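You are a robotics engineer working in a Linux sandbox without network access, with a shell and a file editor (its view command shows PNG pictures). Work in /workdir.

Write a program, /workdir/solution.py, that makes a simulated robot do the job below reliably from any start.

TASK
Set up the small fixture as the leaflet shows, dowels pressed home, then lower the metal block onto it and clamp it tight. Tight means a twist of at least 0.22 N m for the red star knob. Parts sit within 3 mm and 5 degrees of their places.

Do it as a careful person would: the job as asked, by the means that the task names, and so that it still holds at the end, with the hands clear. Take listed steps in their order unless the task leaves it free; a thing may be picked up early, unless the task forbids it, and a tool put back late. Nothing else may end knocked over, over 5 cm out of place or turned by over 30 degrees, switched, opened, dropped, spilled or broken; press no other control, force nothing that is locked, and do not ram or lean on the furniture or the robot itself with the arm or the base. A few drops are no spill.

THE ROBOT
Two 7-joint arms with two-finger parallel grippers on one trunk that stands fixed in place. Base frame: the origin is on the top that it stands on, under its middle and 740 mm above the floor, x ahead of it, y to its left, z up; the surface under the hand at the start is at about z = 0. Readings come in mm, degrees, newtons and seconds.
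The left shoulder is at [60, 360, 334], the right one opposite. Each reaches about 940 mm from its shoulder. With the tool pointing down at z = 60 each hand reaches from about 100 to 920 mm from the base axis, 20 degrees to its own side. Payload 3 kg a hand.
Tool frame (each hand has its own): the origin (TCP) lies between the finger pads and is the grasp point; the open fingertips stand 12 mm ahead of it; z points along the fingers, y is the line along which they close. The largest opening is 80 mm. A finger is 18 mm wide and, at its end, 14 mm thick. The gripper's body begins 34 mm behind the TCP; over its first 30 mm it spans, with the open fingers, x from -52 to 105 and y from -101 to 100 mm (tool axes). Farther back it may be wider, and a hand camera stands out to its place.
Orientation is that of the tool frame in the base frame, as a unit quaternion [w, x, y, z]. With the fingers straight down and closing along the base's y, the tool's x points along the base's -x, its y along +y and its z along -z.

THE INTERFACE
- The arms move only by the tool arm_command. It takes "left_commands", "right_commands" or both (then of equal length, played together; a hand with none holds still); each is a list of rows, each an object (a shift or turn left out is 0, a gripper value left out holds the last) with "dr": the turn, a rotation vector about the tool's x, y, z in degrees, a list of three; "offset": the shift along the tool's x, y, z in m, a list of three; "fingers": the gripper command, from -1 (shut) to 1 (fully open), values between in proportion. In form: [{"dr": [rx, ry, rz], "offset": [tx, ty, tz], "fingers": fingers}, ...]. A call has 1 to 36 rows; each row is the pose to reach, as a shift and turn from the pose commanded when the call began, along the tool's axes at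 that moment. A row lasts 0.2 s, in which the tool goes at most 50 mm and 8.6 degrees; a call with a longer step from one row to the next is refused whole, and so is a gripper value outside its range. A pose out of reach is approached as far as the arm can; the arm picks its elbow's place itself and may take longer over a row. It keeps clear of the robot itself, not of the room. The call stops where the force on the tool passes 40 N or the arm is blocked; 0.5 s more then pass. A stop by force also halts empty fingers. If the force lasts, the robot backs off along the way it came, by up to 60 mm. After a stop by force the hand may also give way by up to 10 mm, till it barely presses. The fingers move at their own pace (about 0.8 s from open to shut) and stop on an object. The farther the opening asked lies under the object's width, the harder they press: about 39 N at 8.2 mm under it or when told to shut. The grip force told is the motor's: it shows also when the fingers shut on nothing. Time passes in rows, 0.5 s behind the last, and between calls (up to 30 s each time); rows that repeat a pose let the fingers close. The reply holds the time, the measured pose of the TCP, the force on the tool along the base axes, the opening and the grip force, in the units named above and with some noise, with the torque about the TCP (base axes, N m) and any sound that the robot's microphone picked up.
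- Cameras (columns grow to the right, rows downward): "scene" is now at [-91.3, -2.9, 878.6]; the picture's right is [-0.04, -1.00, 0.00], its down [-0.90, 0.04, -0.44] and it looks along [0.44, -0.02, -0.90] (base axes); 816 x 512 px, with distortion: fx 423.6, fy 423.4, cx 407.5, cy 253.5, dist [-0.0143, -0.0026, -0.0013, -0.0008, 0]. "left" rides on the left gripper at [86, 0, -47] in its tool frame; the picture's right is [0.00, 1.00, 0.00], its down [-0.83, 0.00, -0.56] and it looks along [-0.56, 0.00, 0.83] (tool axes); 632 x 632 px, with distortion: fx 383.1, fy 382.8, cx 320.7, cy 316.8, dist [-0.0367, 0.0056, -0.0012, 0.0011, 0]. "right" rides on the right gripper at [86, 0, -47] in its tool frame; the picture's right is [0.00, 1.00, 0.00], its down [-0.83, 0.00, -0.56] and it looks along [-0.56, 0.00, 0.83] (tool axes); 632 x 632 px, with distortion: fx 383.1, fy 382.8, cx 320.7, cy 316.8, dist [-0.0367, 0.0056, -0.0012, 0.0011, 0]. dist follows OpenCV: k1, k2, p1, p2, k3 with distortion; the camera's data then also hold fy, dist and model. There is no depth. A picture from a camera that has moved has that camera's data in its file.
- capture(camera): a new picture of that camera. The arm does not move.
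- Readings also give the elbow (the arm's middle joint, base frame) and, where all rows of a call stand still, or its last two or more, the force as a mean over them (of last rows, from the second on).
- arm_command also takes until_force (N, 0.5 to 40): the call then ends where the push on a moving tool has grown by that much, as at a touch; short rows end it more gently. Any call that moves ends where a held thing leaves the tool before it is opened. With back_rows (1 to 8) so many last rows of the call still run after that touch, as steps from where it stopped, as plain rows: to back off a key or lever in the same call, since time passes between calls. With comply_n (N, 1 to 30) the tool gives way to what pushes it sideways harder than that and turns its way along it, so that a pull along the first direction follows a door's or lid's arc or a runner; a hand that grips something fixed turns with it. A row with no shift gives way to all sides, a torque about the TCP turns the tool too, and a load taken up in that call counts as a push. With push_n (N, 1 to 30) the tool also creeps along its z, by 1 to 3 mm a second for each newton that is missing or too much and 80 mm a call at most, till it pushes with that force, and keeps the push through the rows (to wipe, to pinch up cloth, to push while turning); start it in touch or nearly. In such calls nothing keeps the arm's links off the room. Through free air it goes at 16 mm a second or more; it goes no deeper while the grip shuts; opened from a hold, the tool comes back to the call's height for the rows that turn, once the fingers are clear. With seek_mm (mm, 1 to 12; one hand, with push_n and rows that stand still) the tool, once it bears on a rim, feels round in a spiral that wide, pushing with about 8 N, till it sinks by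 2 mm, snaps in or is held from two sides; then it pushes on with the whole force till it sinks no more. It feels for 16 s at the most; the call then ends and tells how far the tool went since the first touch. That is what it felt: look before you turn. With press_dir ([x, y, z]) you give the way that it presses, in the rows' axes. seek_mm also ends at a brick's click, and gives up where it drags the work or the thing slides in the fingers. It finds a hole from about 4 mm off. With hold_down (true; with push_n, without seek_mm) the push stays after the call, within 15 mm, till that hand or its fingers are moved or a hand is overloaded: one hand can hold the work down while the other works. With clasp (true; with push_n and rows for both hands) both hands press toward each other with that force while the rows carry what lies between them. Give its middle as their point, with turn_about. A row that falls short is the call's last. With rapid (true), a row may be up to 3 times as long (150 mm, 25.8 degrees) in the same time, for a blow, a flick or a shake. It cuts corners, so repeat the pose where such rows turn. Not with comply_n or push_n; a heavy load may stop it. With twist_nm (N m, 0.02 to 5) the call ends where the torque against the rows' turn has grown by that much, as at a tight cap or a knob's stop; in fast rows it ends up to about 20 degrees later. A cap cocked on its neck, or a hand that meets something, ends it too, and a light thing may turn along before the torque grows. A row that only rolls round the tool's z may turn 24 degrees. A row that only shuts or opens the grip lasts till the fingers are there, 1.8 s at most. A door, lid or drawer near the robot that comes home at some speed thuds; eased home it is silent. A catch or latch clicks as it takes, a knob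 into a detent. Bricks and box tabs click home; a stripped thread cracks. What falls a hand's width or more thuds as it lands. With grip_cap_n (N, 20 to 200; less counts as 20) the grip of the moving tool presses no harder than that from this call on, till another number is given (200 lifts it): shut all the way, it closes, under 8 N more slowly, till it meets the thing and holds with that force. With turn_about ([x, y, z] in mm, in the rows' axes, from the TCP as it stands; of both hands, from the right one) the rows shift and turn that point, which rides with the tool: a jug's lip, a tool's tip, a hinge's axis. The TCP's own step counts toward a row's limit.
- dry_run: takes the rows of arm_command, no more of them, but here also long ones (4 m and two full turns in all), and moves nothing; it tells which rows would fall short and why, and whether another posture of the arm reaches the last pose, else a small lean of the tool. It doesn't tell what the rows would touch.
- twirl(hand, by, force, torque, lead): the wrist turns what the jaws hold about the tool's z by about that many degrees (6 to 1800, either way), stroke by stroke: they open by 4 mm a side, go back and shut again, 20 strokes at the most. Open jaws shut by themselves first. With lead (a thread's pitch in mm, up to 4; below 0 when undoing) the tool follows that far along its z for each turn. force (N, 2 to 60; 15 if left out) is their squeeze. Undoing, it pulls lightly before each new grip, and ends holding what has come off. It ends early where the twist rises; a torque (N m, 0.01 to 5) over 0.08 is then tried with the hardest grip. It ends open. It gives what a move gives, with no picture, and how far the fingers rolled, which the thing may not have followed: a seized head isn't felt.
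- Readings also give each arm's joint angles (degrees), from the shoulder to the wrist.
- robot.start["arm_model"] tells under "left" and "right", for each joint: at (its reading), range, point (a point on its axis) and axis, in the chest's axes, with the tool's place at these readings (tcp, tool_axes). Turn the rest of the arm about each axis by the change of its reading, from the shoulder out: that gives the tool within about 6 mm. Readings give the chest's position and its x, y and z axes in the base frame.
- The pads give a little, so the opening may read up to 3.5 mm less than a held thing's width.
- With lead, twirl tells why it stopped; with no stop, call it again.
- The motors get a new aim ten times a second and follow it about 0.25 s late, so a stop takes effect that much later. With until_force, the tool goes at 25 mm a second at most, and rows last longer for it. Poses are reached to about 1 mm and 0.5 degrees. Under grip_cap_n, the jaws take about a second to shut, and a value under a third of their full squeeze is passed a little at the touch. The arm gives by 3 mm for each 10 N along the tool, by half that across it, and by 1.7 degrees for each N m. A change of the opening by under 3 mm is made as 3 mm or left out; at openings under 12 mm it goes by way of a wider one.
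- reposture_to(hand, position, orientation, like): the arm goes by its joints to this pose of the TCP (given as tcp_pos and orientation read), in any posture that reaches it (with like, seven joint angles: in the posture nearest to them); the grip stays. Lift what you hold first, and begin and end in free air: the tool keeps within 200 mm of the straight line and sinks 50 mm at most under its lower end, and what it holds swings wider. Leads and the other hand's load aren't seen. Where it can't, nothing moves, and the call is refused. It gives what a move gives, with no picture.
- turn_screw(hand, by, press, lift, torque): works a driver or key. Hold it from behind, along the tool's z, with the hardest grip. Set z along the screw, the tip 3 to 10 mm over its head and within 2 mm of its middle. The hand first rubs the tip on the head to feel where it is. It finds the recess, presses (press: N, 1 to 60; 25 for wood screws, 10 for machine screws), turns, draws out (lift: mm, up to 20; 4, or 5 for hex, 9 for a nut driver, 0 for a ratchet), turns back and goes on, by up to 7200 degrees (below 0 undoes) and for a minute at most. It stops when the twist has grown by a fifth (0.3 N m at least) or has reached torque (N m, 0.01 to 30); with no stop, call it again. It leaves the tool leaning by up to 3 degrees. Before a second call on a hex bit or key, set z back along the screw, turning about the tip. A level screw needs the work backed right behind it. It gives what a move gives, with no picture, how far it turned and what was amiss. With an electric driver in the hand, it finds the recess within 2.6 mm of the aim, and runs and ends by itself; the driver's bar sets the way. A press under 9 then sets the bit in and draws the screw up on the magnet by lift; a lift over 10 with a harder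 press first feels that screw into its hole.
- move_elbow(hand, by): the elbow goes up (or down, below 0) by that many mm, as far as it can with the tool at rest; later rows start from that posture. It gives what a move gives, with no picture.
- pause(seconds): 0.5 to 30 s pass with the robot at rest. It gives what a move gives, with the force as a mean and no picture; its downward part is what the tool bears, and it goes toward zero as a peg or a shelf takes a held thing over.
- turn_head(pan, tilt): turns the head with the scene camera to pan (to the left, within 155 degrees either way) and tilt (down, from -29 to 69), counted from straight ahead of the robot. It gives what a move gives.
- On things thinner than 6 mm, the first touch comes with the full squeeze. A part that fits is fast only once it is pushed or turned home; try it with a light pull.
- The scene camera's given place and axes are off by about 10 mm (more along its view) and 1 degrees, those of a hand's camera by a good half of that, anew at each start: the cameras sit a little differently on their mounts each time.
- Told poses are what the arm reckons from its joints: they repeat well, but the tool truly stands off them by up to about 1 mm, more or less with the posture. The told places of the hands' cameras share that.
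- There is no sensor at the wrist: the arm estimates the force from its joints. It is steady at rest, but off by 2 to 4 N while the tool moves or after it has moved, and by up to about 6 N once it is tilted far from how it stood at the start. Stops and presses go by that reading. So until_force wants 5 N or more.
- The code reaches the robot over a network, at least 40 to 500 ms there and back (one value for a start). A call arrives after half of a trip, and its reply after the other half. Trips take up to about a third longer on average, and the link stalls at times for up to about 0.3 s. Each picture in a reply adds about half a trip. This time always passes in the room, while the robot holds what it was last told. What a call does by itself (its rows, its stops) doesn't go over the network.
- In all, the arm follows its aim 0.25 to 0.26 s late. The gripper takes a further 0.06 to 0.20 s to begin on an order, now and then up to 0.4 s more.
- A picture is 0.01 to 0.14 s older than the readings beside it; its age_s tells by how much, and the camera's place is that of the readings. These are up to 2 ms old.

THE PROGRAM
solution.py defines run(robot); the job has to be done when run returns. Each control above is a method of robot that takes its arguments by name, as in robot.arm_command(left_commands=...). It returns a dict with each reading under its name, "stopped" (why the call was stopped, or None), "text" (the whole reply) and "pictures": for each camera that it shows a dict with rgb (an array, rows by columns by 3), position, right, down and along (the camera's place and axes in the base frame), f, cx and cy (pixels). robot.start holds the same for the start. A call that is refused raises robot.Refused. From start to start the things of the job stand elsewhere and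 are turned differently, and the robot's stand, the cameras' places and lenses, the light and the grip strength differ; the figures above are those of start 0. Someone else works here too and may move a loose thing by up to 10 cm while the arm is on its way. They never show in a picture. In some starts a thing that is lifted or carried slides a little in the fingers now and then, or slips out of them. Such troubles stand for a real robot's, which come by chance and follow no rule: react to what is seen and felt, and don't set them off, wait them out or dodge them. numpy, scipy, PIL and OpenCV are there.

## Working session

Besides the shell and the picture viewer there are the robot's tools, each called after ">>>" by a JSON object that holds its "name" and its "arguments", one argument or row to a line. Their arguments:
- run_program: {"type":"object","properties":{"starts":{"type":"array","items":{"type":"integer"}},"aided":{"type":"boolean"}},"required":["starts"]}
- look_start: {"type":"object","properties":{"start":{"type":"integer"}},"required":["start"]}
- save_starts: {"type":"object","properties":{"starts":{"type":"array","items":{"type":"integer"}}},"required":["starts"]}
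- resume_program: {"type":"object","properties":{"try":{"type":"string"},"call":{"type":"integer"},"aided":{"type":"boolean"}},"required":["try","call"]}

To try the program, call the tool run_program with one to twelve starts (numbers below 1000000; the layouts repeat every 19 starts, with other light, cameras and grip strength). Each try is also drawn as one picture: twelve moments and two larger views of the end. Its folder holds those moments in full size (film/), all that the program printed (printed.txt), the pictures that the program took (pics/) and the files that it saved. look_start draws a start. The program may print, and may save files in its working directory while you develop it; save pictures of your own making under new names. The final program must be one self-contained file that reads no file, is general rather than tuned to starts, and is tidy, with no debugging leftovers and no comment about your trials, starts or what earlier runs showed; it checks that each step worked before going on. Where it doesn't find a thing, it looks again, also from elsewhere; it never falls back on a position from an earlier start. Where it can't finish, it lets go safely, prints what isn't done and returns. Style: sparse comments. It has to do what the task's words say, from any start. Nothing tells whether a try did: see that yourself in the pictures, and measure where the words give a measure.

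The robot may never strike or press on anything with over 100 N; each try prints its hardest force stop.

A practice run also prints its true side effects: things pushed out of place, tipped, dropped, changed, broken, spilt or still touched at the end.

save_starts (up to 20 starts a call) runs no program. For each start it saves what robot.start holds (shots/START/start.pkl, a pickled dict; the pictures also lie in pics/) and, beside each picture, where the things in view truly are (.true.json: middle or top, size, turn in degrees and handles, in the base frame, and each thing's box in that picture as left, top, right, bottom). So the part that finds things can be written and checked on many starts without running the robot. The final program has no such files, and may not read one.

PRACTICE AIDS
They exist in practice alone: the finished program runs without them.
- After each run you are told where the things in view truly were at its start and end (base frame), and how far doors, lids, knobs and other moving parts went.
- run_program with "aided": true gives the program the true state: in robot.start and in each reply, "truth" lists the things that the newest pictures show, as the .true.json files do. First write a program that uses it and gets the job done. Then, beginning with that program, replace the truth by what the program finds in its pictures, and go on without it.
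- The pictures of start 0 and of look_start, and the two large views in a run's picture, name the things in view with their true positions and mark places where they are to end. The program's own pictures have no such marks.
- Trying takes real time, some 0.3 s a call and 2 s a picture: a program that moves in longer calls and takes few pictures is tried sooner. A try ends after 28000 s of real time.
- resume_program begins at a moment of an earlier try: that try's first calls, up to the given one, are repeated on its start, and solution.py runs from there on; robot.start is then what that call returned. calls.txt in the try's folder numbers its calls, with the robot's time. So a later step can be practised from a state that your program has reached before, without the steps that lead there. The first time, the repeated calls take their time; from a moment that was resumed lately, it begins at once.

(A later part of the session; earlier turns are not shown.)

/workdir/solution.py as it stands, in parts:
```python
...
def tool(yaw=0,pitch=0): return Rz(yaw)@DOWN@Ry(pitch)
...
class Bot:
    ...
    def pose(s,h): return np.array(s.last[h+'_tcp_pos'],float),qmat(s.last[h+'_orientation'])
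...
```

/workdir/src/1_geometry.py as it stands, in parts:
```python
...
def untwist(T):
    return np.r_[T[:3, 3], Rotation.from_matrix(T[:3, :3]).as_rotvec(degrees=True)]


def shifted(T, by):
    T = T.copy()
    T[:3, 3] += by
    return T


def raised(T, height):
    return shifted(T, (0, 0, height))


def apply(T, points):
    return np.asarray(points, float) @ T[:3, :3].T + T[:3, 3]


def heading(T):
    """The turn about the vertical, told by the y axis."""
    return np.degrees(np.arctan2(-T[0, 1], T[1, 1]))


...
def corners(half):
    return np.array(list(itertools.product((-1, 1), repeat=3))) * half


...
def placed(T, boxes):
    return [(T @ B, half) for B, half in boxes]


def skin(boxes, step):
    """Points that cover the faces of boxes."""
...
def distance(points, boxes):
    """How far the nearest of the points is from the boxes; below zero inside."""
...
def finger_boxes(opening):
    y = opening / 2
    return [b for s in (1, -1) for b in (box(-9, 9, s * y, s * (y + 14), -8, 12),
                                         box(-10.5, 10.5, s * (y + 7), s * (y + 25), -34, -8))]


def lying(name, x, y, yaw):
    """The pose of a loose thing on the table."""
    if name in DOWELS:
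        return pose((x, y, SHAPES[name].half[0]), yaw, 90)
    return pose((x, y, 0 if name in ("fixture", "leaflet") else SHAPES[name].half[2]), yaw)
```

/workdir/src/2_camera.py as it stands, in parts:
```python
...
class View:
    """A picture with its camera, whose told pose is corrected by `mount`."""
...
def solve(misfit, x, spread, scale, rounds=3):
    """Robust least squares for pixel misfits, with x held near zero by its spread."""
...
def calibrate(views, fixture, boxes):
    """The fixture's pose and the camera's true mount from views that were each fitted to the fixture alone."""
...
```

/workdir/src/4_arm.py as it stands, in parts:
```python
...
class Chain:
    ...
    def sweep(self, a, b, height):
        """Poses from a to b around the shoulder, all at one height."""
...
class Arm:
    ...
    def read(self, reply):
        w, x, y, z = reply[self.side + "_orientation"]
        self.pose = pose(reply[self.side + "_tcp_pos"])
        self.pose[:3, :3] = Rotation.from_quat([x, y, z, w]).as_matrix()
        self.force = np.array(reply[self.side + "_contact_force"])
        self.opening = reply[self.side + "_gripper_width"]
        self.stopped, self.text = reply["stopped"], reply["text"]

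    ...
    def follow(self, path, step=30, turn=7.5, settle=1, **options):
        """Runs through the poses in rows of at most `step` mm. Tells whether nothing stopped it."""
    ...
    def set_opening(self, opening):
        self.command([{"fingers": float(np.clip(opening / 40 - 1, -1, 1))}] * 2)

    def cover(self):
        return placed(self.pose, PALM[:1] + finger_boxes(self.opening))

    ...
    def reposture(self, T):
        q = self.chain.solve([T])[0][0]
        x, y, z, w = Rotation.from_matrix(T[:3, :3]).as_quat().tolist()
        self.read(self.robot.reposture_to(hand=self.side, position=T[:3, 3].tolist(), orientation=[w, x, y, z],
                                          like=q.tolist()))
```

```bash
cd /workdir; cat dev/lib.py dev/mont.py dev/listtruth.py; python3 dev/listtruth.py
```

```text
import pickle,glob,os,sys,time,json
exec(''.join(open(f).read() for f in sorted(glob.glob('/workdir/src/[1-8]_*.py'))))
np.set_printoptions(suppress=True,precision=2,linewidth=170)
def load(f): return pickle.load(open(f,'rb'))
def bright(im,gam=.6): return np.clip(255*(np.clip(im[:,:,::-1],0,255)/255.)**gam,0,255).astype(np.uint8)
def tile(ims,cols):
    H=max(i.shape[0] for i in ims); W=max(i.shape[1] for i in ims);rows=(len(ims)+cols-1)//cols
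    M=np.zeros((rows*H,cols*W,3),np.uint8)
    for k,i in enumerate(ims): M[k//cols*H:k//cols*H+i.shape[0],k%cols*W:k%cols*W+i.shape[1]]=i
    return M
import sys,pickle,cv2,numpy as np
def load(f):
    if f.endswith('.pkl'):
        d=pickle.load(open(f,'rb')); return d['pic']['rgb'][:,:,::-1].copy()
    return cv2.imread(f)
if __name__=='__main__':
    out=sys.argv[1]; cols=int(sys.argv[2]); flags=sys.argv[3]; ims=[load(f) for f in sys.argv[4:]]
    if 'r' in flags: ims=[np.ascontiguousarray(i[::-1,::-1]) for i in ims]
    if 'b' in flags: ims=[np.clip(255*(i/255.)**0.7*1.15,0,255).astype(np.uint8) for i in ims]
    if '2' in flags: ims=[cv2.resize(i,None,fx=1.5,fy=1.5,interpolation=cv2.INTER_CUBIC) for i in ims]
    if 'h' in flags: ims=[cv2.resize(i,None,fx=.5,fy=.5,interpolation=cv2.INTER_AREA) for i in ims]
    H=max(i.shape[0] for i in ims); W=max(i.shape[1] for i in ims)
    rows=(len(ims)+cols-1)//cols
    M=np.zeros((rows*H,cols*W,3),np.uint8)
    for k,i in enumerate(ims): M[k//cols*H:k//cols*H+i.shape[0],k%cols*W:k%cols*W+i.shape[1]]=i
    cv2.imwrite(out,M)
import json,glob,pickle
T={}
for s in range(19):
    th={}
    for c in ['scene','left','right']:
        for t in json.load(open(f'shots/{s}/pics/000_{c}.true.json'))['things']:
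            th.setdefault(t['name'],t)
    T[s]=th
names=sorted({n for s in T for n in T[s]})
for n in names:
    print(n)
    for s in T:
        t=T[s].get(n)
        print('  ',s, None if t is None else (t['centre'],t['size'],t['yaw'],t['tilt'],{k:v for k,v in t.items() if k not in('name','centre','size','yaw','tilt','box','foot_top_z')}))
for s in range(19):
    d=pickle.load(open(f'shots/{s}/start.pkl','rb'))
    print(s,d['left_tcp_pos'],d['right_tcp_pos'],d['head pan, tilt'],d['pictures']['scene']['position'],d['chest position'])
clamp strap
   0 ([477.0, 22.0, 6.0], [24.0, 98.0, 12.0], -171.0, 0, {})
   1 ([394.0, -452.0, 6.0], [24.0, 98.0, 12.0], 107.0, 0, {})
   2 ([179.0, -253.0, 6.0], [24.0, 98.0, 12.0], 63.0, 0, {})
   3 ([231.0, -277.0, 6.0], [24.0, 98.0, 12.0], 8.0, 0, {})
   4 ([397.0, -311.0, 6.0], [24.0, 98.0, 12.0], 20.0, 0, {})
   5 ([432.0, -319.0, 6.0], [24.0, 98.0, 12.0], -139.0, 0, {})
   6 ([343.0, -392.0, 6.0], [24.0, 98.0, 12.0], -141.0, 0, {})
   7 ([409.0, -387.0, 6.0], [24.0, 98.0, 12.0], -65.0, 0, {})
   8 ([390.0, -306.0, 6.0], [24.0, 98.0, 12.0], -46.0, 0, {})
   9 ([445.0, -322.0, 6.0], [24.0, 98.0, 12.0], -162.0, 0, {})
   10 ([344.0, -240.0, 6.0], [24.0, 98.0, 12.0], -97.0, 0, {})
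   11 ([352.0, -403.0, 6.0], [24.0, 98.0, 12.0], 81.0, 0, {})
   12 ([232.0, -290.0, 6.0], [24.0, 98.0, 12.0], -124.0, 0, {})
   13 ([289.0, -302.0, 6.0], [24.0, 98.0, 12.0], 9.0, 0, {})
   14 ([198.0, -56.0, 6.0], [24.0, 98.0, 12.0], 142.0, 0, {})
   15 ([263.0, -259.0, 6.0], [24.0, 98.0, 12.0], 111.0, 0, {})
   16 ([392.0, -323.0, 6.0], [24.0, 98.0, 12.0], 27.0, 0, {})
   17 ([275.0, -396.0, 6.0], [24.0, 98.0, 12.0], 41.0, 0, {})
   18 ([337.0, -166.0, 6.0], [24.0, 98.0, 12.0], -147.0, 0, {})
dowel holder
   0 ([415.0, 220.0, 8.0], [110.0, 44.0, 16.0], -90.0, 0, {})
   1 ([415.0, 170.0, 8.0], [110.0, 44.0, 16.0], -90.0, 0, {})
   2 ([415.0, 270.0, 8.0], [110.0, 44.0, 16.0], -90.0, 0, {})
   3 ([415.0, 70.0, 8.0], [110.0, 44.0, 16.0], -90.0, 0, {})
   4 ([365.0, 220.0, 8.0], [110.0, 44.0, 16.0], -90.0, 0, {})
   5 ([415.0, 120.0, 8.0], [110.0, 44.0, 16.0], -90.0, 0, {})
   6 ([365.0, 220.0, 8.0], [110.0, 44.0, 16.0], -90.0, 0, {})
   7 ([415.0, 170.0, 8.0], [110.0, 44.0, 16.0], -90.0, 0, {})
   8 ([415.0, 170.0, 8.0], [110.0, 44.0, 16.0], -90.0, 0, {})
   9 ([415.0, 270.0, 8.0], [110.0, 44.0, 16.0], -90.0, 0, {})
   10 None
   11 ([415.0, 120.0, 8.0], [110.0, 44.0, 16.0], -90.0, 0, {})
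   12 ([365.0, 120.0, 8.0], [110.0, 44.0, 16.0], -90.0, 0, {})
   13 ([315.0, 120.0, 8.0], [110.0, 44.0, 16.0], -90.0, 0, {})
   14 ([415.0, 170.0, 8.0], [110.0, 44.0, 16.0], -90.0, 0, {})
   15 ([415.0, 270.0, 8.0], [110.0, 44.0, 16.0], -90.0, 0, {})
   16 ([415.0, 270.0, 8.0], [110.0, 44.0, 16.0], -90.0, 0, {})
   17 ([415.0, 170.0, 8.0], [110.0, 44.0, 16.0], -90.0, 0, {})
   18 ([415.0, 270.0, 8.0], [110.0, 44.0, 16.0], -90.0, 0, {})
leaflet
   0 ([621.0, -71.0, 133.0], [420.0, 193.0, 265.0], -88.0, 0, {})
   1 ([587.0, -14.0, 133.0], [420.0, 193.0, 265.0], -93.0, 0, {})
   2 ([623.0, -6.0, 133.0], [420.0, 193.0, 265.0], -88.0, 0, {})
   3 ([587.0, -58.0, 133.0], [420.0, 193.0, 265.0], -81.0, 0, {})
   4 ([553.0, -61.0, 133.0], [420.0, 193.0, 265.0], -87.0, 0, {})
   5 ([626.0, -42.0, 133.0], [420.0, 193.0, 265.0], -88.0, 0, {})
   6 ([549.0, -34.0, 133.0], [420.0, 193.0, 265.0], -97.0, 0, {})
   7 ([584.0, -116.0, 133.0], [420.0, 193.0, 265.0], -95.0, 0, {})
   8 ([631.0, -35.0, 133.0], [420.0, 193.0, 265.0], -90.0, 0, {})
   9 ([604.0, 91.0, 133.0], [420.0, 193.0, 265.0], -86.0, 0, {})
   10 ([515.0, 89.0, 133.0], [420.0, 193.0, 265.0], -90.0, 0, {})
   11 ([612.0, -82.0, 133.0], [420.0, 193.0, 265.0], -92.0, 0, {})
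   12 ([567.0, -114.0, 133.0], [420.0, 193.0, 265.0], -90.0, 0, {})
   13 ([524.0, -100.0, 133.0], [420.0, 193.0, 265.0], -90.0, 0, {})
   14 ([581.0, -57.0, 133.0], [420.0, 193.0, 265.0], -92.0, 0, {})
   15 ([597.0, 53.0, 133.0], [420.0, 193.0, 265.0], -90.0, 0, {})
   16 ([630.0, 44.0, 133.0], [420.0, 193.0, 265.0], -90.0, 0, {})
   17 ([623.0, -94.0, 133.0], [420.0, 193.0, 265.0], -92.0, 0, {})
   18 ([580.0, 190.0, 133.0], [420.0, 193.0, 265.0], -98.0, 0, {})
metal block
   0 ([273.0, -206.0, 29.0], [104.0, 56.0, 58.0], -56.0, 0, {})
   1 ([256.0, -305.0, 29.0], [104.0, 56.0, 58.0], 151.0, 0, {})
   2 ([147.0, -57.0, 29.0], [104.0, 56.0, 58.0], 180.0, 0, {})
   3 ([339.0, -334.0, 29.0], [104.0, 56.0, 58.0], 104.0, 0, {})
   4 ([267.0, -259.0, 29.0], [104.0, 56.0, 58.0], -42.0, 0, {})
   5 ([168.0, -106.0, 29.0], [104.0, 56.0, 58.0], 160.0, 0, {})
   6 ([205.0, -197.0, 29.0], [104.0, 56.0, 58.0], -11.0, 0, {})
   7 ([198.0, -63.0, 29.0], [104.0, 56.0, 58.0], 104.0, 0, {})
   8 ([237.0, -273.0, 29.0], [104.0, 56.0, 58.0], 59.0, 0, {})
   9 ([124.0, -136.0, 29.0], [104.0, 56.0, 58.0], 171.0, 0, {})
   10 ([83.0, -196.0, 29.0], [104.0, 56.0, 58.0], -130.0, 0, {})
   11 ([219.0, -314.0, 29.0], [104.0, 56.0, 58.0], -59.0, 0, {})
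   12 ([397.0, -334.0, 29.0], [104.0, 56.0, 58.0], -43.0, 0, {})
   13 ([452.0, -390.0, 29.0], [104.0, 56.0, 58.0], -89.0, 0, {})
   14 ([382.0, -243.0, 29.0], [104.0, 56.0, 58.0], 126.0, 0, {})
   15 ([180.0, -50.0, 29.0], [104.0, 56.0, 58.0], 62.0, 0, {})
   16 ([237.0, -141.0, 29.0], [104.0, 56.0, 58.0], 10.0, 0, {})
   17 ([207.0, -205.0, 29.0], [104.0, 56.0, 58.0], 65.0, 0, {})
   18 ([301.0, -301.0, 29.0], [104.0, 56.0, 58.0], -138.0, 0, {})
pallet plate
   0 ([294.0, 360.0, 9.0], [158.0, 56.0, 18.0], 144.0, 0, {})
   1 ([191.0, 182.0, 9.0], [158.0, 56.0, 18.0], 170.0, 0, {})
   2 ([245.0, 259.0, 9.0], [158.0, 56.0, 18.0], 41.0, 0, {})
   3 ([293.0, 187.0, 9.0], [158.0, 56.0, 18.0], 180.0, 0, {})
   4 ([149.0, 163.0, 9.0], [158.0, 56.0, 18.0], -87.0, 0, {})
   5 ([377.0, 263.0, 9.0], [158.0, 56.0, 18.0], 164.0, 0, {})
   6 ([76.0, 140.0, 9.0], [158.0, 56.0, 18.0], -46.0, 0, {})
   7 ([224.0, 247.0, 9.0], [158.0, 56.0, 18.0], 134.0, 0, {})
   8 ([254.0, 324.0, 9.0], [158.0, 56.0, 18.0], -164.0, 0, {})
   9 ([124.0, 135.0, 9.0], [158.0, 56.0, 18.0], -158.0, 0, {})
   10 ([180.0, 201.0, 9.0], [158.0, 56.0, 18.0], 161.0, 0, {})
   11 ([155.0, 179.0, 9.0], [158.0, 56.0, 18.0], -104.0, 0, {})
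   12 ([127.0, 173.0, 9.0], [158.0, 56.0, 18.0], 113.0, 0, {})
   13 ([160.0, 114.0, 9.0], [158.0, 56.0, 18.0], 64.0, 0, {})
   14 ([173.0, 216.0, 9.0], [158.0, 56.0, 18.0], 151.0, 0, {})
   15 ([294.0, 336.0, 9.0], [158.0, 56.0, 18.0], -85.0, 0, {})
   16 ([240.0, 300.0, 9.0], [158.0, 56.0, 18.0], 124.0, 0, {})
   17 ([178.0, 44.0, 9.0], [158.0, 56.0, 18.0], -101.0, 0, {})
   18 ([254.0, 244.0, 9.0], [158.0, 56.0, 18.0], 136.0, 0, {})
red star knob
   0 ([366.0, -382.0, 12.0], [38.0, 37.0, 23.0], 69.0, 0, {})
   1 ([602.0, -300.0, 12.0], [38.0, 37.0, 23.0], 88.0, 0, {})
   2 ([405.0, -249.0, 12.0], [38.0, 37.0, 23.0], 110.0, 0, {})
   3 None
   4 ([206.0, -114.0, 12.0], [38.0, 37.0, 23.0], -63.0, 0, {})
   5 ([459.0, -512.0, 12.0], [38.0, 37.0, 23.0], -117.0, 0, {})
   6 ([375.0, -202.0, 12.0], [38.0, 37.0, 23.0], -110.0, 0, {})
   7 ([299.0, -225.0, 12.0], [38.0, 37.0, 23.0], 30.0, 0, {})
   8 ([496.0, -272.0, 12.0], [38.0, 37.0, 23.0], 96.0, 0, {})
   9 ([264.0, -212.0, 12.0], [38.0, 37.0, 23.0], 113.0, 0, {})
   10 ([444.0, -191.0, 12.0], [38.0, 37.0, 23.0], -41.0, 0, {})
   11 ([559.0, -439.0, 12.0], [38.0, 37.0, 23.0], -4.0, 0, {})
   12 ([250.0, -482.0, 12.0], [38.0, 37.0, 23.0], 168.0, 0, {})
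   13 None
   14 ([189.0, -286.0, 12.0], [38.0, 37.0, 23.0], 168.0, 0, {})
   15 ([433.0, -175.0, 12.0], [38.0, 37.0, 23.0], -29.0, 0, {})
   16 ([362.0, -119.0, 12.0], [38.0, 37.0, 23.0], 143.0, 0, {})
   17 ([473.0, -155.0, 12.0], [38.0, 37.0, 23.0], 91.0, 0, {})
   18 ([257.0, -102.0, 12.0], [38.0, 37.0, 23.0], -45.0, 0, {})
thick dowel
   0 ([354.0, 168.0, 8.0], [16.0, 16.0, 28.0], -37.0, 90, {})
   1 ([384.0, 78.0, 8.0], [16.0, 16.0, 28.0], -137.0, 90, {})
   2 ([168.0, 54.0, 8.0], [16.0, 16.0, 28.0], -172.0, 90, {})
   3 ([315.0, 24.0, 8.0], [16.0, 16.0, 28.0], 113.0, 90, {})
   4 ([306.0, 195.0, 8.0], [16.0, 16.0, 28.0], 6.0, 90, {})
   5 ([175.0, 56.0, 8.0], [16.0, 16.0, 28.0], 23.0, 90, {})
   6 ([210.0, -104.0, 8.0], [16.0, 16.0, 28.0], 30.0, 90, {})
   7 ([312.0, 120.0, 8.0], [16.0, 16.0, 28.0], 20.0, 90, {})
   8 ([349.0, 117.0, 8.0], [16.0, 16.0, 28.0], 151.0, 90, {})
   9 ([287.0, 338.0, 8.0], [16.0, 16.0, 28.0], 83.0, 90, {})
   10 ([295.0, 190.0, 8.0], [16.0, 16.0, 28.0], 59.0, 90, {})
   11 ([476.0, 53.0, 8.0], [16.0, 16.0, 28.0], 0.0, 90, {})
   12 ([304.0, 74.0, 8.0], [16.0, 16.0, 28.0], -41.0, 90, {})
   13 ([374.0, -55.0, 8.0], [16.0, 16.0, 28.0], 22.0, 90, {})
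   14 ([238.0, 67.0, 8.0], [16.0, 16.0, 28.0], -176.0, 90, {})
   15 ([226.0, 80.0, 8.0], [16.0, 16.0, 28.0], -90.0, 90, {})
   16 ([469.0, 20.0, 8.0], [16.0, 16.0, 28.0], -48.0, 90, {})
   17 ([556.0, 199.0, 8.0], [16.0, 16.0, 28.0], 32.0, 90, {})
   18 ([377.0, 187.0, 8.0], [16.0, 16.0, 28.0], 28.0, 90, {})
thin dowel
   0 ([211.0, 139.0, 6.0], [12.0, 12.0, 28.0], 12.0, 90, {})
   1 ([354.0, 129.0, 6.0], [12.0, 12.0, 28.0], 161.0, 90, {})
   2 ([301.0, 420.0, 6.0], [12.0, 12.0, 28.0], 106.0, 90, {})
   3 ([220.0, 1.0, 6.0], [12.0, 12.0, 28.0], 38.0, 90, {})
   4 ([262.0, 160.0, 6.0], [12.0, 12.0, 28.0], 25.0, 90, {})
   5 ([231.0, 18.0, 6.0], [12.0, 12.0, 28.0], -175.0, 90, {})
   6 ([298.0, 193.0, 6.0], [12.0, 12.0, 28.0], -25.0, 90, {})
   7 ([488.0, 181.0, 6.0], [12.0, 12.0, 28.0], 111.0, 90, {})
   8 ([389.0, 305.0, 6.0], [12.0, 12.0, 28.0], -118.0, 90, {})
   9 ([442.0, 173.0, 6.0], [12.0, 12.0, 28.0], 157.0, 90, {})
   10 ([312.0, 399.0, 6.0], [12.0, 12.0, 28.0], -95.0, 90, {})
   11 ([478.0, -48.0, 6.0], [12.0, 12.0, 28.0], 128.0, 90, {})
   12 ([169.0, -112.0, 6.0], [12.0, 12.0, 28.0], 163.0, 90, {})
   13 ([359.0, 199.0, 6.0], [12.0, 12.0, 28.0], 75.0, 90, {})
   14 ([437.0, 64.0, 6.0], [12.0, 12.0, 28.0], 162.0, 90, {})
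   15 ([396.0, 384.0, 6.0], [12.0, 12.0, 28.0], 58.0, 90, {})
   16 ([324.0, 181.0, 6.0], [12.0, 12.0, 28.0], 21.0, 90, {})
   17 ([495.0, 132.0, 6.0], [12.0, 12.0, 28.0], 82.0, 90, {})
   18 ([187.0, 65.0, 6.0], [12.0, 12.0, 28.0], 0.0, 90, {})
0 [448.8, 367.4, 343.7] [603.0, -77.0, 319.2] [-2.4, 63.9] [-91.3  -2.9 878.6] [0.1, 0.3, 334.1]
1 [480.5, 66.7, 403.7] [462.4, -315.5, 316.5] [-12.5, 63.9] [-92.8 -14.9 878.7] [0.0, 0.0, 333.9]
2 [519.4, 354.9, 387.5] [589.2, -121.3, 328.6] [6.6, 67.3] [-96.8   7.3 874.7] [0.1, -0.1, 334.2]
3 [550.7, 111.3, 310.6] [532.9, -376.9, 415.8] [-30.6, 68.8] [-107.2  -31.3  873.1] [-0.1, -0.0, 334.1]
4 [485.3, 290.4, 381.3] [620.5, -288.2, 326.1] [-5.2, 67.4] [-96.8  -5.7 874.6] [0.2, 0.1, 334.0]
5 [510.4, 215.5, 311.7] [534.7, -223.7, 404.5] [-9.8, 64.4] [-93.  -11.6 878.1] [0.0, 0.0, 334.0]
6 [531.5, 69.6, 391.2] [410.3, -323.4, 355.5] [-13.4, 70.9] [-103.6  -13.4  870.8] [-0.0, 0.2, 333.9]
7 [558.7, 217.7, 320.6] [636.2, -254.6, 329.0] [2.6, 64.5] [-92.2   3.  877.9] [-0.1, 0.1, 333.8]
8 [562.7, 289.0, 344.5] [488.0, -180.9, 369.6] [8.5, 63.3] [-91.2  10.3 879.3] [-0.1, 0.0, 334.0]
9 [451.6, 301.8, 351.0] [505.9, -123.0, 392.2] [-6.4, 65.3] [-93.8  -7.5 877. ] [-0.2, -0.1, 333.9]
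10 [564.1, 362.3, 413.9] [573.0, -359.6, 389.3] [-1.6, 67.5] [-96.8  -1.8 874.5] [0.1, 0.0, 334.1]
11 [660.7, 153.9, 380.7] [438.3, -333.0, 348.2] [-4.5, 64.7] [-92.7  -5.3 877.7] [-0.0, 0.1, 333.9]
12 [513.6, 117.6, 340.6] [588.2, -296.6, 412.6] [-5.2, 65.7] [-94.2  -6.  876.5] [-0.1, -0.0, 334.2]
13 [483.3, 40.8, 409.5] [457.7, -322.0, 318.3] [-14.0, 65.5] [-95.7 -16.1 876.8] [0.0, 0.1, 334.0]
14 [522.4, 371.9, 365.4] [665.4, -191.6, 318.6] [-4.7, 66.9] [-95.9  -5.4 875.2] [-0.2, 0.1, 333.9]
15 [507.9, 272.3, 407.9] [532.7, -120.2, 340.7] [-1.0, 65.9] [-94.3  -1.2 876.3] [0.0, -0.0, 334.0]
16 [611.3, 325.8, 399.2] [597.6, -280.5, 413.1] [-5.7, 65.4] [-93.9  -6.6 876.9] [-0.1, -0.3, 333.9]
17 [655.7, 183.6, 348.1] [446.4, -270.0, 319.5] [-9.9, 64.8] [-93.6 -11.6 877.6] [-0.0, -0.0, 333.9]
18 [528.6, 423.6, 319.4] [640.0, -139.8, 373.1] [-5.0, 65.9] [-94.5  -5.8 876.3] [0.0, -0.1, 333.8]
```

View /workdir/start0/pics/000_scene.png

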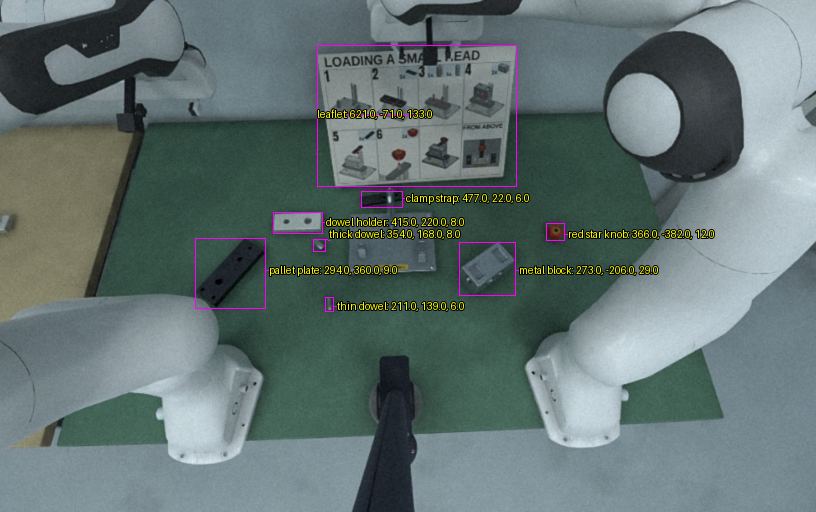

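```bash
cd /workdir; cat solution.py; cat dev/t4.py dev/t5.py; ls runs/006_start0 runs/005_start0 | head -80
```

```text
import numpy as np, cv2, pickle
from scipy.spatial.transform import Rotation as Rot

def qmat(q): return Rot.from_quat([q[1],q[2],q[3],q[0]]).as_matrix()
def mquat(R):
    q=Rot.from_matrix(R).as_quat(); return [float(q[3]),float(q[0]),float(q[1]),float(q[2])]
def Rz(a): return Rot.from_euler('z',a,degrees=True).as_matrix()
def Ry(a): return Rot.from_euler('y',a,degrees=True).as_matrix()
def Rx(a): return Rot.from_euler('x',a,degrees=True).as_matrix()
DOWN=np.diag([-1.,1,-1])
def tool(yaw=0,pitch=0): return Rz(yaw)@DOWN@Ry(pitch)
CAM=np.array([86,0,-47.])
class Bot:
    def __init__(s,robot):
        s.r=robot; s.last=robot.start; s.n=0
    def pose(s,h): return np.array(s.last[h+'_tcp_pos'],float),qmat(s.last[h+'_orientation'])
    def move(s,h,p,R=None,fingers=None,step=40,hold=1,**kw):
        p0,R0=s.pose(h)
        if R is None: R=R0
        for _ in range(5):
            p0,R0=s.pose(h)
            d=R0.T@(np.array(p,float)-p0); rv=Rot.from_matrix(R0.T@R).as_rotvec(degrees=True)
            n=max(1,int(np.ceil(np.linalg.norm(d)/step)),int(np.ceil(np.linalg.norm(rv)/8)))
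            m=min(n,36-hold)
            rows=[{'dr':list(map(float,rv*k/n)),'offset':list(map(float,d*k/n/1000))} for k in range(1,m+1)]
            if fingers is not None:
                for r in rows: r['fingers']=fingers
            rows+= [dict(rows[-1]) for _ in range(hold)]
            s.last=s.r.arm_command(**{h+'_commands':rows},**kw)
            if m==n or s.last['stopped']: break
        return s.last
    def snap(s,cam,name):
        r=s.r.capture(camera=cam); s.last={**s.last,**r}
        pic=r['pictures'][cam]
        pickle.dump({'pic':pic,'truth':r.get('truth'),'reply':{k:v for k,v in s.last.items() if k!='pictures'}},open(name+'.pkl','wb'))
        return pic
    def look(s,h,target,dist,yaw,pitch,name,fingers=None):
        R=tool(yaw,pitch); along=R@np.array([-0.5623,0,0.8269])
        p=np.array(target,float)-along*dist-R@CAM
        r=s.move(h,p,R,hold=3,fingers=fingers)
        print(name,'asked',p.round(1),'got',r[h+'_tcp_pos'],r['stopped'],r[h+'_joint angles'])
        return s.snap(h,name)
def run(robot):
    b=Bot(robot)
    for h,sg in (('left',1),('right',-1)):
        p0,_=b.pose(h); b.move(h,[p0[0],p0[1],400],tool(0)); b.move(h,[400,sg*380,400],tool(0))
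    def dry(h,pts):
        p0,R0=b.pose(h); rows=[]
        for p,R in pts:
            rows.append({'offset':list(map(float,R0.T@(np.array(p)-p0)/1000)),'dr':list(map(float,Rot.from_matrix(R0.T@R).as_rotvec(degrees=True)))})
        r=robot.dry_run(**{h+'_commands':rows}); print(h,[p for p,_ in pts],{k:v for k,v in r.items() if k not in('truth','pictures')})
    dry('left',[([300,0,250],tool(-90)),([83,-196,200],tool(-130)),([83,-196,50],tool(-130))])
    dry('left',[([300,0,250],tool(-90)),([124,-136,200],tool(-170)),([124,-136,50],tool(-170))])
    dry('right',[([300,-100,250],tool(0)),([83,-196,200],tool(50)),([83,-196,50],tool(50))])
    dry('right',[([300,0,250],tool(0)),([76,140,200],tool(134)),([76,140,15],tool(134))])
    dry('left',[([300,100,250],tool(0)),([76,140,200],tool(-46)),([76,140,15],tool(-46))])
    dry('left',[([300,0,250],tool(0)),([250,-482,200],tool(0)),([250,-482,15],tool(0))])
    dry('right',[([400,-400,250],tool(0)),([250,-482,200],tool(0)),([250,-482,15],tool(0))])
    dry('right',[([400,-400,250],tool(0))])
    b.look('right',[0,0,200],480,150,-45,'column_a')
    b.move('right',[400,-380,400],tool(0))
    b.look('left',[0,0,200],420,-110,-45,'column_b')
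    b.move('left',[400,380,400],tool(0))
    b.look('left',[560,100,130],380,-70,-30,'leaf_side')
    b.move('left',[400,380,400],tool(0))
    r=robot.reposture_to(hand='left',position=[300,620,350],orientation=mquat(tool(45)),like=[-45,-20,0,140,0,60,0]); print(r['text']); b.last={**b.last,**r}
    r=robot.reposture_to(hand='right',position=[300,-620,350],orientation=mquat(tool(-45)),like=[-45,-20,0,140,0,60,0]); print(r['text'][:12],r['right_joint angles']); b.last={**b.last,**r}
    r=robot.turn_head(pan=0,tilt=64); print(r.keys(), r['pictures'].keys())
    b.snap('scene','scene')
import pickle,glob
exec(''.join(open('src/'+f).read() for f in('1_geometry.py','2_camera.py','4_arm.py')))
np.set_printoptions(suppress=True,precision=2,linewidth=170)
d=pickle.load(open('shots/0/start.pkl','rb'))
class R: start=d
for s in('left','right'):
    a=Arm(R,s); print(CAMERA[:3,:3].T) if s=='left' else 0
    import time;t=time.time()
    q,room,P=a.chain.solve([a.pose,a.home,tool((325,-14,60),-90,30),tool((325,14,60),90,30),tool((325,14,60),90,-20),tool((325,33,80),0,-45),tool((325,33,80),-40,-45),tool((325,33,80),40,-45),tool((325,33,80),180,60),tool((387,0,160),0,0)]);print(np.c_[q,room],time.time()-t)
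for run,c in(('005_start0',(325,0)),('005_start2',(325,50))):
  for h in('left','right'):
    for ks in(range(11),(1,3,5,8),(1,3,5),(0,4,5,9)):
        vs=[]
        for k in ks:
            D=pickle.load(open(f'runs/{run}/{h}_{k:02d}.pkl','rb'));R.start={**d,**D['reply']};a=Arm(R,h)
            v=View(D['pic'],cover=a.cover());T,qual=fit(v,SHAPES['fixture'],pose((*c,0)),[20,20,20,1,1,3],reaches=(20,14,8,5,3,2));vs.append((v,T))
        F,M,mad=calibrate(vs,pose((*c,0)),[]);print(run,h,len(ks),untwist(F),untwist(M),round(mad,2),round(qual,2))
from lib import *
X=load('dev/ba_005_start0.pkl')
def V(run,n,h): return View(load(f'runs/{run}/{n}.pkl')['pic'],twist(X[h][6:12]))
def rect(v,T,f,us,vs,s):
    U,W=np.meshgrid(np.arange(*us,np.sign(us[1]-us[0])/s),np.arange(*vs,np.sign(vs[1]-vs[0])/s));im=bright(v.sample(v.project(apply(T,f(U,W)))))
    for u in range(-50,51,10):
        cv2.line(im,(int(abs(u-us[0])*s),0),(int(abs(u-us[0])*s),999),(0,0,255) if u==0 else (255,160,0),1) if min(us)<u<max(us) else 0
        cv2.line(im,(0,int(abs(u-vs[0])*s)),(999,int(abs(u-vs[0])*s)),(0,0,255) if u==0 else (255,160,0),1) if min(vs)<u<max(vs) else 0
    return im
ims=[]
for n,f in(('block_34',lambda U,W:np.stack([0*U-28,U,W],-1)),('block_-56',lambda U,W:np.stack([U,0*U+52,W],-1))):
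    v=V('004_start0',n,'left');T,q=fit(v,SHAPES['block'],lying('block',272,-207,-56+90+180 if 0 else 34),[10,10,.5,.2,.2,5]);print(untwist(T),q)
    ims.append(rect(v,T,f,(56,-56),(33,-33),4.5))
v=V('004_start0','knob_a','right');T,q=fit(v,SHAPES['knob'],lying('knob',366,-381,0),[10,10,.5,.2,.2,.1]);print(untwist(T),q)
ims.append(rect(v,T,lambda U,W:np.stack([U,W,0*U+11.5],-1),(-25,25),(25,-25),6))
v=V('004_start0','block_0','left');uv=v.project([[366,-382,12]])[0].astype(int);ims.append(cv2.resize(bright(v.image[uv[1]-35:uv[1]+35,uv[0]-40:uv[0]+40][::-1,::-1]),None,fx=4.3,fy=4.3,interpolation=cv2.INTER_CUBIC))
cv2.imwrite('dev/a.png',tile(ims,2))
runs/005_start0:
calls.txt
film
film.png
left_00.pkl
left_01.pkl
left_02.pkl
left_03.pkl
left_04.pkl
left_05.pkl
left_06.pkl
left_07.pkl
left_08.pkl
left_09.pkl
left_10.pkl
pics
printed.txt
right_00.pkl
right_01.pkl
right_02.pkl
right_03.pkl
right_04.pkl
right_05.pkl
right_06.pkl
right_07.pkl
right_08.pkl
right_09.pkl
right_10.pkl
solution.py

runs/006_start0:
calls.txt
column_a.pkl
column_b.pkl
film
film.png
leaf_side.pkl
pics
printed.txt
scene.pkl
solution.py
```

```bash
cd /workdir; cat > src/5_plan.py <<'EOF'
# ---------------------------------------------------------------- planning

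WIDTHS = {"plate": 56, "block": 56, "strap": 24, "knob": 36, "thin": 12, "thick": 16}
HAND_CORNERS = np.vstack([apply(B, corners(half)) for B, half in PALM])


def tip_depth(pitch):
    """How far the pads' lowest corner lies under the TCP."""
    return 12 * np.cos(np.radians(pitch)) + 9 * abs(np.sin(np.radians(pitch)))


def grasps(name):
    """Tool poses in the frame of a part, each with a cost."""
    floor = 1.5 - SHAPES[name].half[2]
    if name in ("plate", "block"):
        for side, pitch, off in itertools.product((1, -1), (0, 15, 30, 40), (0, 10, 15, 20, 26, 32, 40)):
            z = floor + tip_depth(pitch) if name == "plate" else 17
            yield tool((0, -side * off, z), -90 * side, pitch), off / 10 + pitch / 40
    elif name == "strap":
        for yaw, pitch, x in itertools.product((0, 180), (0, 20, -12), (-10, -22, -34, 22)):
            yield tool((x, 0, floor + tip_depth(pitch)), yaw, pitch), abs(x) / 15 + abs(pitch) / 15
    elif name == "knob":
        for yaw in range(0, 360, 36):
            yield tool((0, 0, 4), yaw), 0
    else:
        flat = inv(pose(pitch=90))
        for yaw, pitch in itertools.product((0, 180), (55, 45, 35, -22)):
            c, s = np.cos(np.radians(pitch)), np.sin(np.radians(pitch))
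            back = np.sign(pitch) * (6 + 12 * abs(s) - 9 * c) if pitch > 0 else -5.5
            at = (back, 0, 1.2 - SHAPES[name].half[0] + tip_depth(pitch))
            yield flat @ pose(yaw=yaw) @ tool(at, 0, pitch), abs(pitch - 45) / 40


class Room:
    """What stands around, as boxes and as points."""

    def __init__(self, things, extra=()):
        self.boxes = [b for name, T in things.items() for b in placed(T, SHAPES[name].boxes)] + list(extra)
        self.points = np.vstack([apply(T, SHAPES[name].points) for name, T in things.items()] + [skin(extra, 20)])

    def near(self, centre, radius):
        return self.points[norm(self.points - centre, axis=1) < radius]

    def gap(self, T, opening, load=()):
        """The least distance from a hand, with its load, to anything; the table counts for the palm alone."""
        boxes = placed(T, finger_boxes(opening) + list(load))
        return min(distance(self.near(T[:3, 3], 160 if load else 100), boxes),
                   distance(self.near(apply(T, (0, 0, -110)), 215), placed(T, PALM)),
                   apply(T, HAND_CORNERS)[:, 2].min(), 50)

    def link_gap(self, joints):
        """The least distance from the forearm and wrist to the table and to things."""
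        balls = np.vstack([np.linspace(joints[3], joints[5], 6), joints[6]])
        return min(balls[:, 2].min(), distance(balls, self.boxes)) - 70
EOF
cat > dev/exp_common.py <<'EOF'

import pickle, os
np.set_printoptions(suppress=True, precision=2, linewidth=170)
NAMES = {'pallet plate': 'plate', 'metal block': 'block', 'clamp strap': 'strap', 'thin dowel': 'thin', 'thick dowel': 'thick',
         'red star knob': 'knob', 'leaflet': 'leaflet', 'dowel holder': 'holder'}
FIX = [(325,0),(325,-50),(325,50),(325,-150),(275,0),(325,-100),(275,0),(325,-50),(325,-50),(325,50),(275,0),(325,-100),(275,-100),(225,-100),(325,-50),(325,50),(325,50),(325,-50),(325,50)]
def from_truth(truth):
    out = {}
    for t in truth or []:
        n = NAMES.get(t['name'])
        if not n: continue
        x, y, z = t['centre']
        if n == 'leaflet': out[n] = pose((x, y, 0), t['yaw'] + 90) @ pose((-96.5, 0, 0))
        elif n in DOWELS or n == 'knob': out[n] = lying(n, x, y, t['yaw'])
        else: out[n] = lying(n, x, y, t['yaw'] + 90)
    return out
COUNT = [0]
def snap(arm, tag):
    r = arm.robot.capture(camera=arm.side)
    v = View(r['pictures'][arm.side], arm.mount, arm.cover())
    COUNT[0] += 1
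    pickle.dump(dict(pic=r['pictures'][arm.side], truth=r.get('truth'), mount=arm.mount, tool=arm.pose, opening=arm.opening, fixture=arm.fixture), open(f'{COUNT[0]:02d}_{tag}.pkl', 'wb'))
    v.truth = r.get('truth')
    return v
def say(arm, tag):
    print(tag, arm.side, 'at', arm.pose[:3, 3], 'f', arm.force, 'open', arm.opening, 'stop', arm.stopped)
def travel(arm, goal, h=300):
    path = [raised(arm.pose, h - arm.pose[2, 3])] + arm.chain.sweep(arm.pose, goal, h) + [goal]
    ok = arm.follow(path, step=45, settle=2)
    if not ok: print('TRAVEL FAILED', arm.text)
    return ok
def looking(target, yaw, pitch, dist):
    T = tool((0, 0, 0), yaw, pitch)
    C = T @ CAMERA
    return shifted(T, np.array(target) - C[:3, 2] * dist - C[:3, 3])
def calib(arm, guess):
    s = arm.outward; vs = []
    for yaw, pitch, dist in ((0, 30, 280), (-90 * s, 0, 260), (-135 * s, 15, 280), (45 * s, 15, 280)):
        travel(arm, looking(apply(guess, (31, 0, 10)), yaw, pitch, dist), 310)
        v = snap(arm, 'cal')
        T, q = fit(v, SHAPES['fixture'], guess, [20, 20, 20, 1, 1, 3], reaches=(20, 14, 8, 5, 3, 2)); vs.append((v, T))
    arm.fixture, arm.mount, mad = calibrate(vs, guess, [])
    print('calib', arm.side, untwist(arm.fixture), untwist(arm.mount), mad)
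FLAT = [10, 10, .3, .1, .1, 6]
EOF
cat > dev/exp1.py <<'EOF'
def run(robot):
    L, R = Arm(robot, 'left'), Arm(robot, 'right')
    for a in (L, R):
        a.follow([raised(a.pose, 400 - a.pose[2, 3])]); a.reposture(a.home)
    things = from_truth(robot.capture(camera='scene')['truth'])
    F0 = pose((*FIX[8], 0))
    calib(R, F0); travel(R, R.home, 400)
    calib(L, F0)
    a = L
    P = things['plate']
    travel(a, looking(P[:3, 3], -90, 34, 220))
    v = snap(a, 'plate')
    res = [fit(v, SHAPES['plate'], P @ pose(yaw=k), FLAT) for k in (0, 180)]
    print([(untwist(T), q) for T, q in res]); P = max(res, key=lambda r: r[1])[0]
    g = tool((0, -20, -7.5 + tip_depth(30)), -90, 30)
    G = P @ g
    print('ik', a.chain.solve([G, a.fixture @ SEATS['plate'] @ g])[:2], heading(G))
    pickle.dump(dict(start={k: v for k, v in robot.start.items() if k != 'pictures'}, things=things, L=(L.mount, L.fixture), R=(R.mount, R.fixture)), open('state.pkl', 'wb'))
    travel(a, raised(G, 60), 200)
    v = snap(a, 'hover'); P, q = fit(v, SHAPES['plate'], P, FLAT); print(untwist(P), q); G = P @ g
    a.follow([raised(G, 25)]); say(a, 'h25')
    a.follow([raised(G, 0)], step=5, until_force=10); say(a, 'down'); print(untwist(inv(G) @ a.pose))
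    v = snap(a, 'at'); P1, q = fit(v, SHAPES['plate'], P, FLAT); print(untwist(P1), q)
    a.set_opening(0); say(a, 'shut'); print(a.text)
    v = snap(a, 'shut'); P1, q = fit(v, SHAPES['plate'], P, FLAT); print(untwist(P1), q)
    grip = inv(a.pose) @ P1
    a.follow([raised(a.pose, 40)], step=10, settle=3); say(a, 'lift'); print(a.text)
    v = snap(a, 'lift'); P2, q = fit(v, SHAPES['plate'], a.pose @ grip, [3, 3, 3, 3, 3, 3]); print('slip', untwist(inv(a.pose @ grip) @ P2), q)
    grip = inv(a.pose) @ P2
    S = a.fixture @ SEATS['plate']
    travel(a, raised(S, 30) @ inv(grip), 200); say(a, 'over')
    v = snap(a, 'over'); P2, q = fit(v, SHAPES['plate'], a.pose @ grip, [3, 3, 3, 3, 3, 3]); print('slip', untwist(inv(a.pose @ grip) @ P2), q)
    grip = inv(a.pose) @ P2
    F, q = fit(v, SHAPES['fixture'], a.fixture, [2, 2, .5, .2, .2, .5], placed(P2, SHAPES['plate'].boxes), (4, 2, 1.5)); print('fix', untwist(inv(a.fixture) @ F), q)
    for h in (20, 14):
        a.follow([raised(S, h) @ inv(grip)], step=5, settle=2); say(a, h); print(untwist(inv(S) @ a.pose @ grip))
    a.follow([raised(S, -3) @ inv(grip)], step=2, until_force=12); say(a, 'seat'); print(untwist(inv(S) @ a.pose @ grip)); print(a.text)
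    v = snap(a, 'seat'); print(v.truth)
    a.set_opening(66); say(a, 'open')
    a.follow([raised(a.pose, 60)], step=10); say(a, 'up')
    v = snap(a, 'done'); P2, q = fit(v, SHAPES['plate'], S, FLAT); print('seated', untwist(inv(S) @ P2), q); print(v.truth)
    travel(a, looking(apply(F0, (0, 0, 68)), -90, 34, 200), 260); snap(a, 'top')
    travel(a, a.home, 400)
EOF
cat > dev/mk.sh <<'EOF'
#!/bin/bash
cd /workdir; python3 - "$@" <<'PY'
import sys,glob
parts=[open(f).read().rstrip('\n')+'\n' for f in sorted(glob.glob('src/[1-9]_*.py'))+sys.argv[1:]]
open('solution.py','w').write('\n\n'.join(parts))
compile(open('solution.py').read(),'solution.py','exec')
PY
EOF
chmod +x dev/mk.sh; dev/mk.sh dev/exp_common.py dev/exp1.py; wc solution.py
```

```text
  637  3812 29005 solution.py
```

>>> {"name": "run_program", "arguments": {
  "starts": [8],
  "aided": true
}}

```text
start 8: the program ran to its end; ended at 98 s after 47 calls; force stops 0; side effects: none; picture: runs/007_start8/film.png
truly, at the start (base frame, mm): pallet plate middle [254.0, 324.0, 9.0], turned -164.0 degrees; metal block middle [237.0, -273.0, 29.0], turned 59.0 degrees; clamp strap middle [390.0, -306.0, 6.0], turned -46.0 degrees; thin dowel middle [389.0, 305.0, 6.0], turned -118.0 degrees; thick dowel middle [349.0, 117.0, 8.0], turned 151.0 degrees; red star knob middle [496.0, -272.0, 12.0], turned 96.0 degrees; leaflet middle [631.0, -35.0, 133.0], turned -90.0 degrees; dowel holder middle [415.0, 170.0, 8.0], turned -90.0 degrees
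truly, at the end (base frame, mm): pallet plate middle [254.0, 324.0, 9.0], turned -164.0 degrees; metal block middle [237.0, -273.0, 29.0], turned 59.0 degrees; clamp strap middle [390.0, -306.0, 6.0], turned -46.0 degrees; thin dowel middle [389.0, 305.0, 6.0], turned -118.0 degrees; thick dowel middle [349.0, 117.0, 8.0], turned 151.0 degrees; red star knob middle [496.0, -272.0, 12.0], turned 96.0 degrees; leaflet middle [631.0, -35.0, 133.0], turned -90.0 degrees; dowel holder middle [415.0, 170.0, 8.0], turned -90.0 degrees
e': 'thick dowel', 'centre': [349.0, 117.0, 8.0], 'size': [16.0, 16.0, 28.0], 'yaw': 151.0, 'tilt': 90, 'foot_top_z': [0.0, 16.0]}, {'name': 'red star knob', 'centre': [496.0, -272.0, 12.0], 'size': [38.0, 37.0, 23.0], 'yaw': 96.0, 'tilt': 0, 'foot_top_z': [0.0, 23.0]}, {'name': 'leaflet', 'centre': [631.0, -35.0, 133.0], 'size': [420.0, 193.0, 265.0], 'yaw': -90.0, 'tilt': 0, 'foot_top_z': [0.0, 265.0]}, {'name': 'dowel holder', 'centre': [415.0, 170.0, 8.0], 'size': [110.0, 44.0, 16.0], 'yaw': -90.0, 'tilt': 0, 'foot_top_z': [0.0, 16.0]}]
TRAVEL FAILED clock: 96.1
left_tcp_pos: [366.8, -51.2, 259.3]
left_orientation: [-0.287, 0.28, 0.915, 0.039]
left_contact_force: [-0.3, -1.5, 0.7]
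left_moment: [0.27, -0.11, -0.04]
left_gripper_width: 66.0
left_gripper_force: 0.2
left_joint angles: [163.8, -60.6, -94.0, 103.0, -33.3, 98.3, 48.9]
left_elbow: [350.1, 358.9, 483.9]
left hand out of reach, approached as far as the arm can: row 4 (row 4: joint 1 at its end (1 is at the shoulder); short by 5.0 mm and 3.0 degrees)
right_tcp_pos: [428.6, -617.9, 400.2]
right_orientation: [0.0, 0.0, 1.0, -0.002]
right_contact_force: [0.0, -0.1, -0.7]
right_moment: [0.04, 0.05, 0.14]
right_gripper_width: 79.9
right_gripper_force: 0.0
right_joint angles: [-26.4, -19.7, -7.6, 129.3, -2.9, 70.2, -32.5]
right_elbow: [29.1, -356.8, 659.2]
left joints allow a turn about the tool's z of: [260.0, -70.0]
chest position: [-0.1, 0.0, 334.0]
chest axes: [[1.0, 0.0, 0.0], [0.0, 1.0, 0.0], [0.0, 0.0, 1.0]]
head pan, tilt: [8.5, 63.3]
TRAVEL FAILED clock: 97.8
left_tcp_pos: [368.5, -50.1, 366.2]
left_orientation: [-0.283, 0.275, 0.918, 0.035]
left_contact_force: [-1.5, -1.4, -2.4]
left_moment: [0.24, -0.07, -0.2]
left_gripper_width: 66.0
left_gripper_force: 0.1
left_joint angles: [163.5, -48.4, -91.5, 95.0, -21.7, 105.6, 45.5]
left_elbow: [311.1, 347.9, 542.1]
left hand out of reach, approached as far as the arm can: row 4 (row 4: joint 1 at its end (1 is at the shoulder); short by 35.0 mm and 1.0 degrees)
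right_tcp_pos: [428.4, -618.1, 400.2]
right_orientation: [0.0, 0.001, 1.0, -0.002]
right_contact_force: [0.5, 0.5, -1.0]
right_moment: [0.01, 0.11, 0.15]
right_gripper_width: 79.9
right_gripper_force: 0.0
right_joint angles: [-26.4, -19.7, -7.6, 129.3, -2.9, 70.2, -32.5]
right_elbow: [29.1, -356.8, 659.2]
left joints allow a turn about the tool's z of: [260.0, -70.0]
chest position: [-0.1, 0.0, 334.0]
chest axes: [[1.0, 0.0, 0.0], [0.0, 1.0, 0.0], [0.0, 0.0, 1.0]]
head pan, tilt: [8.5, 63.3]
```

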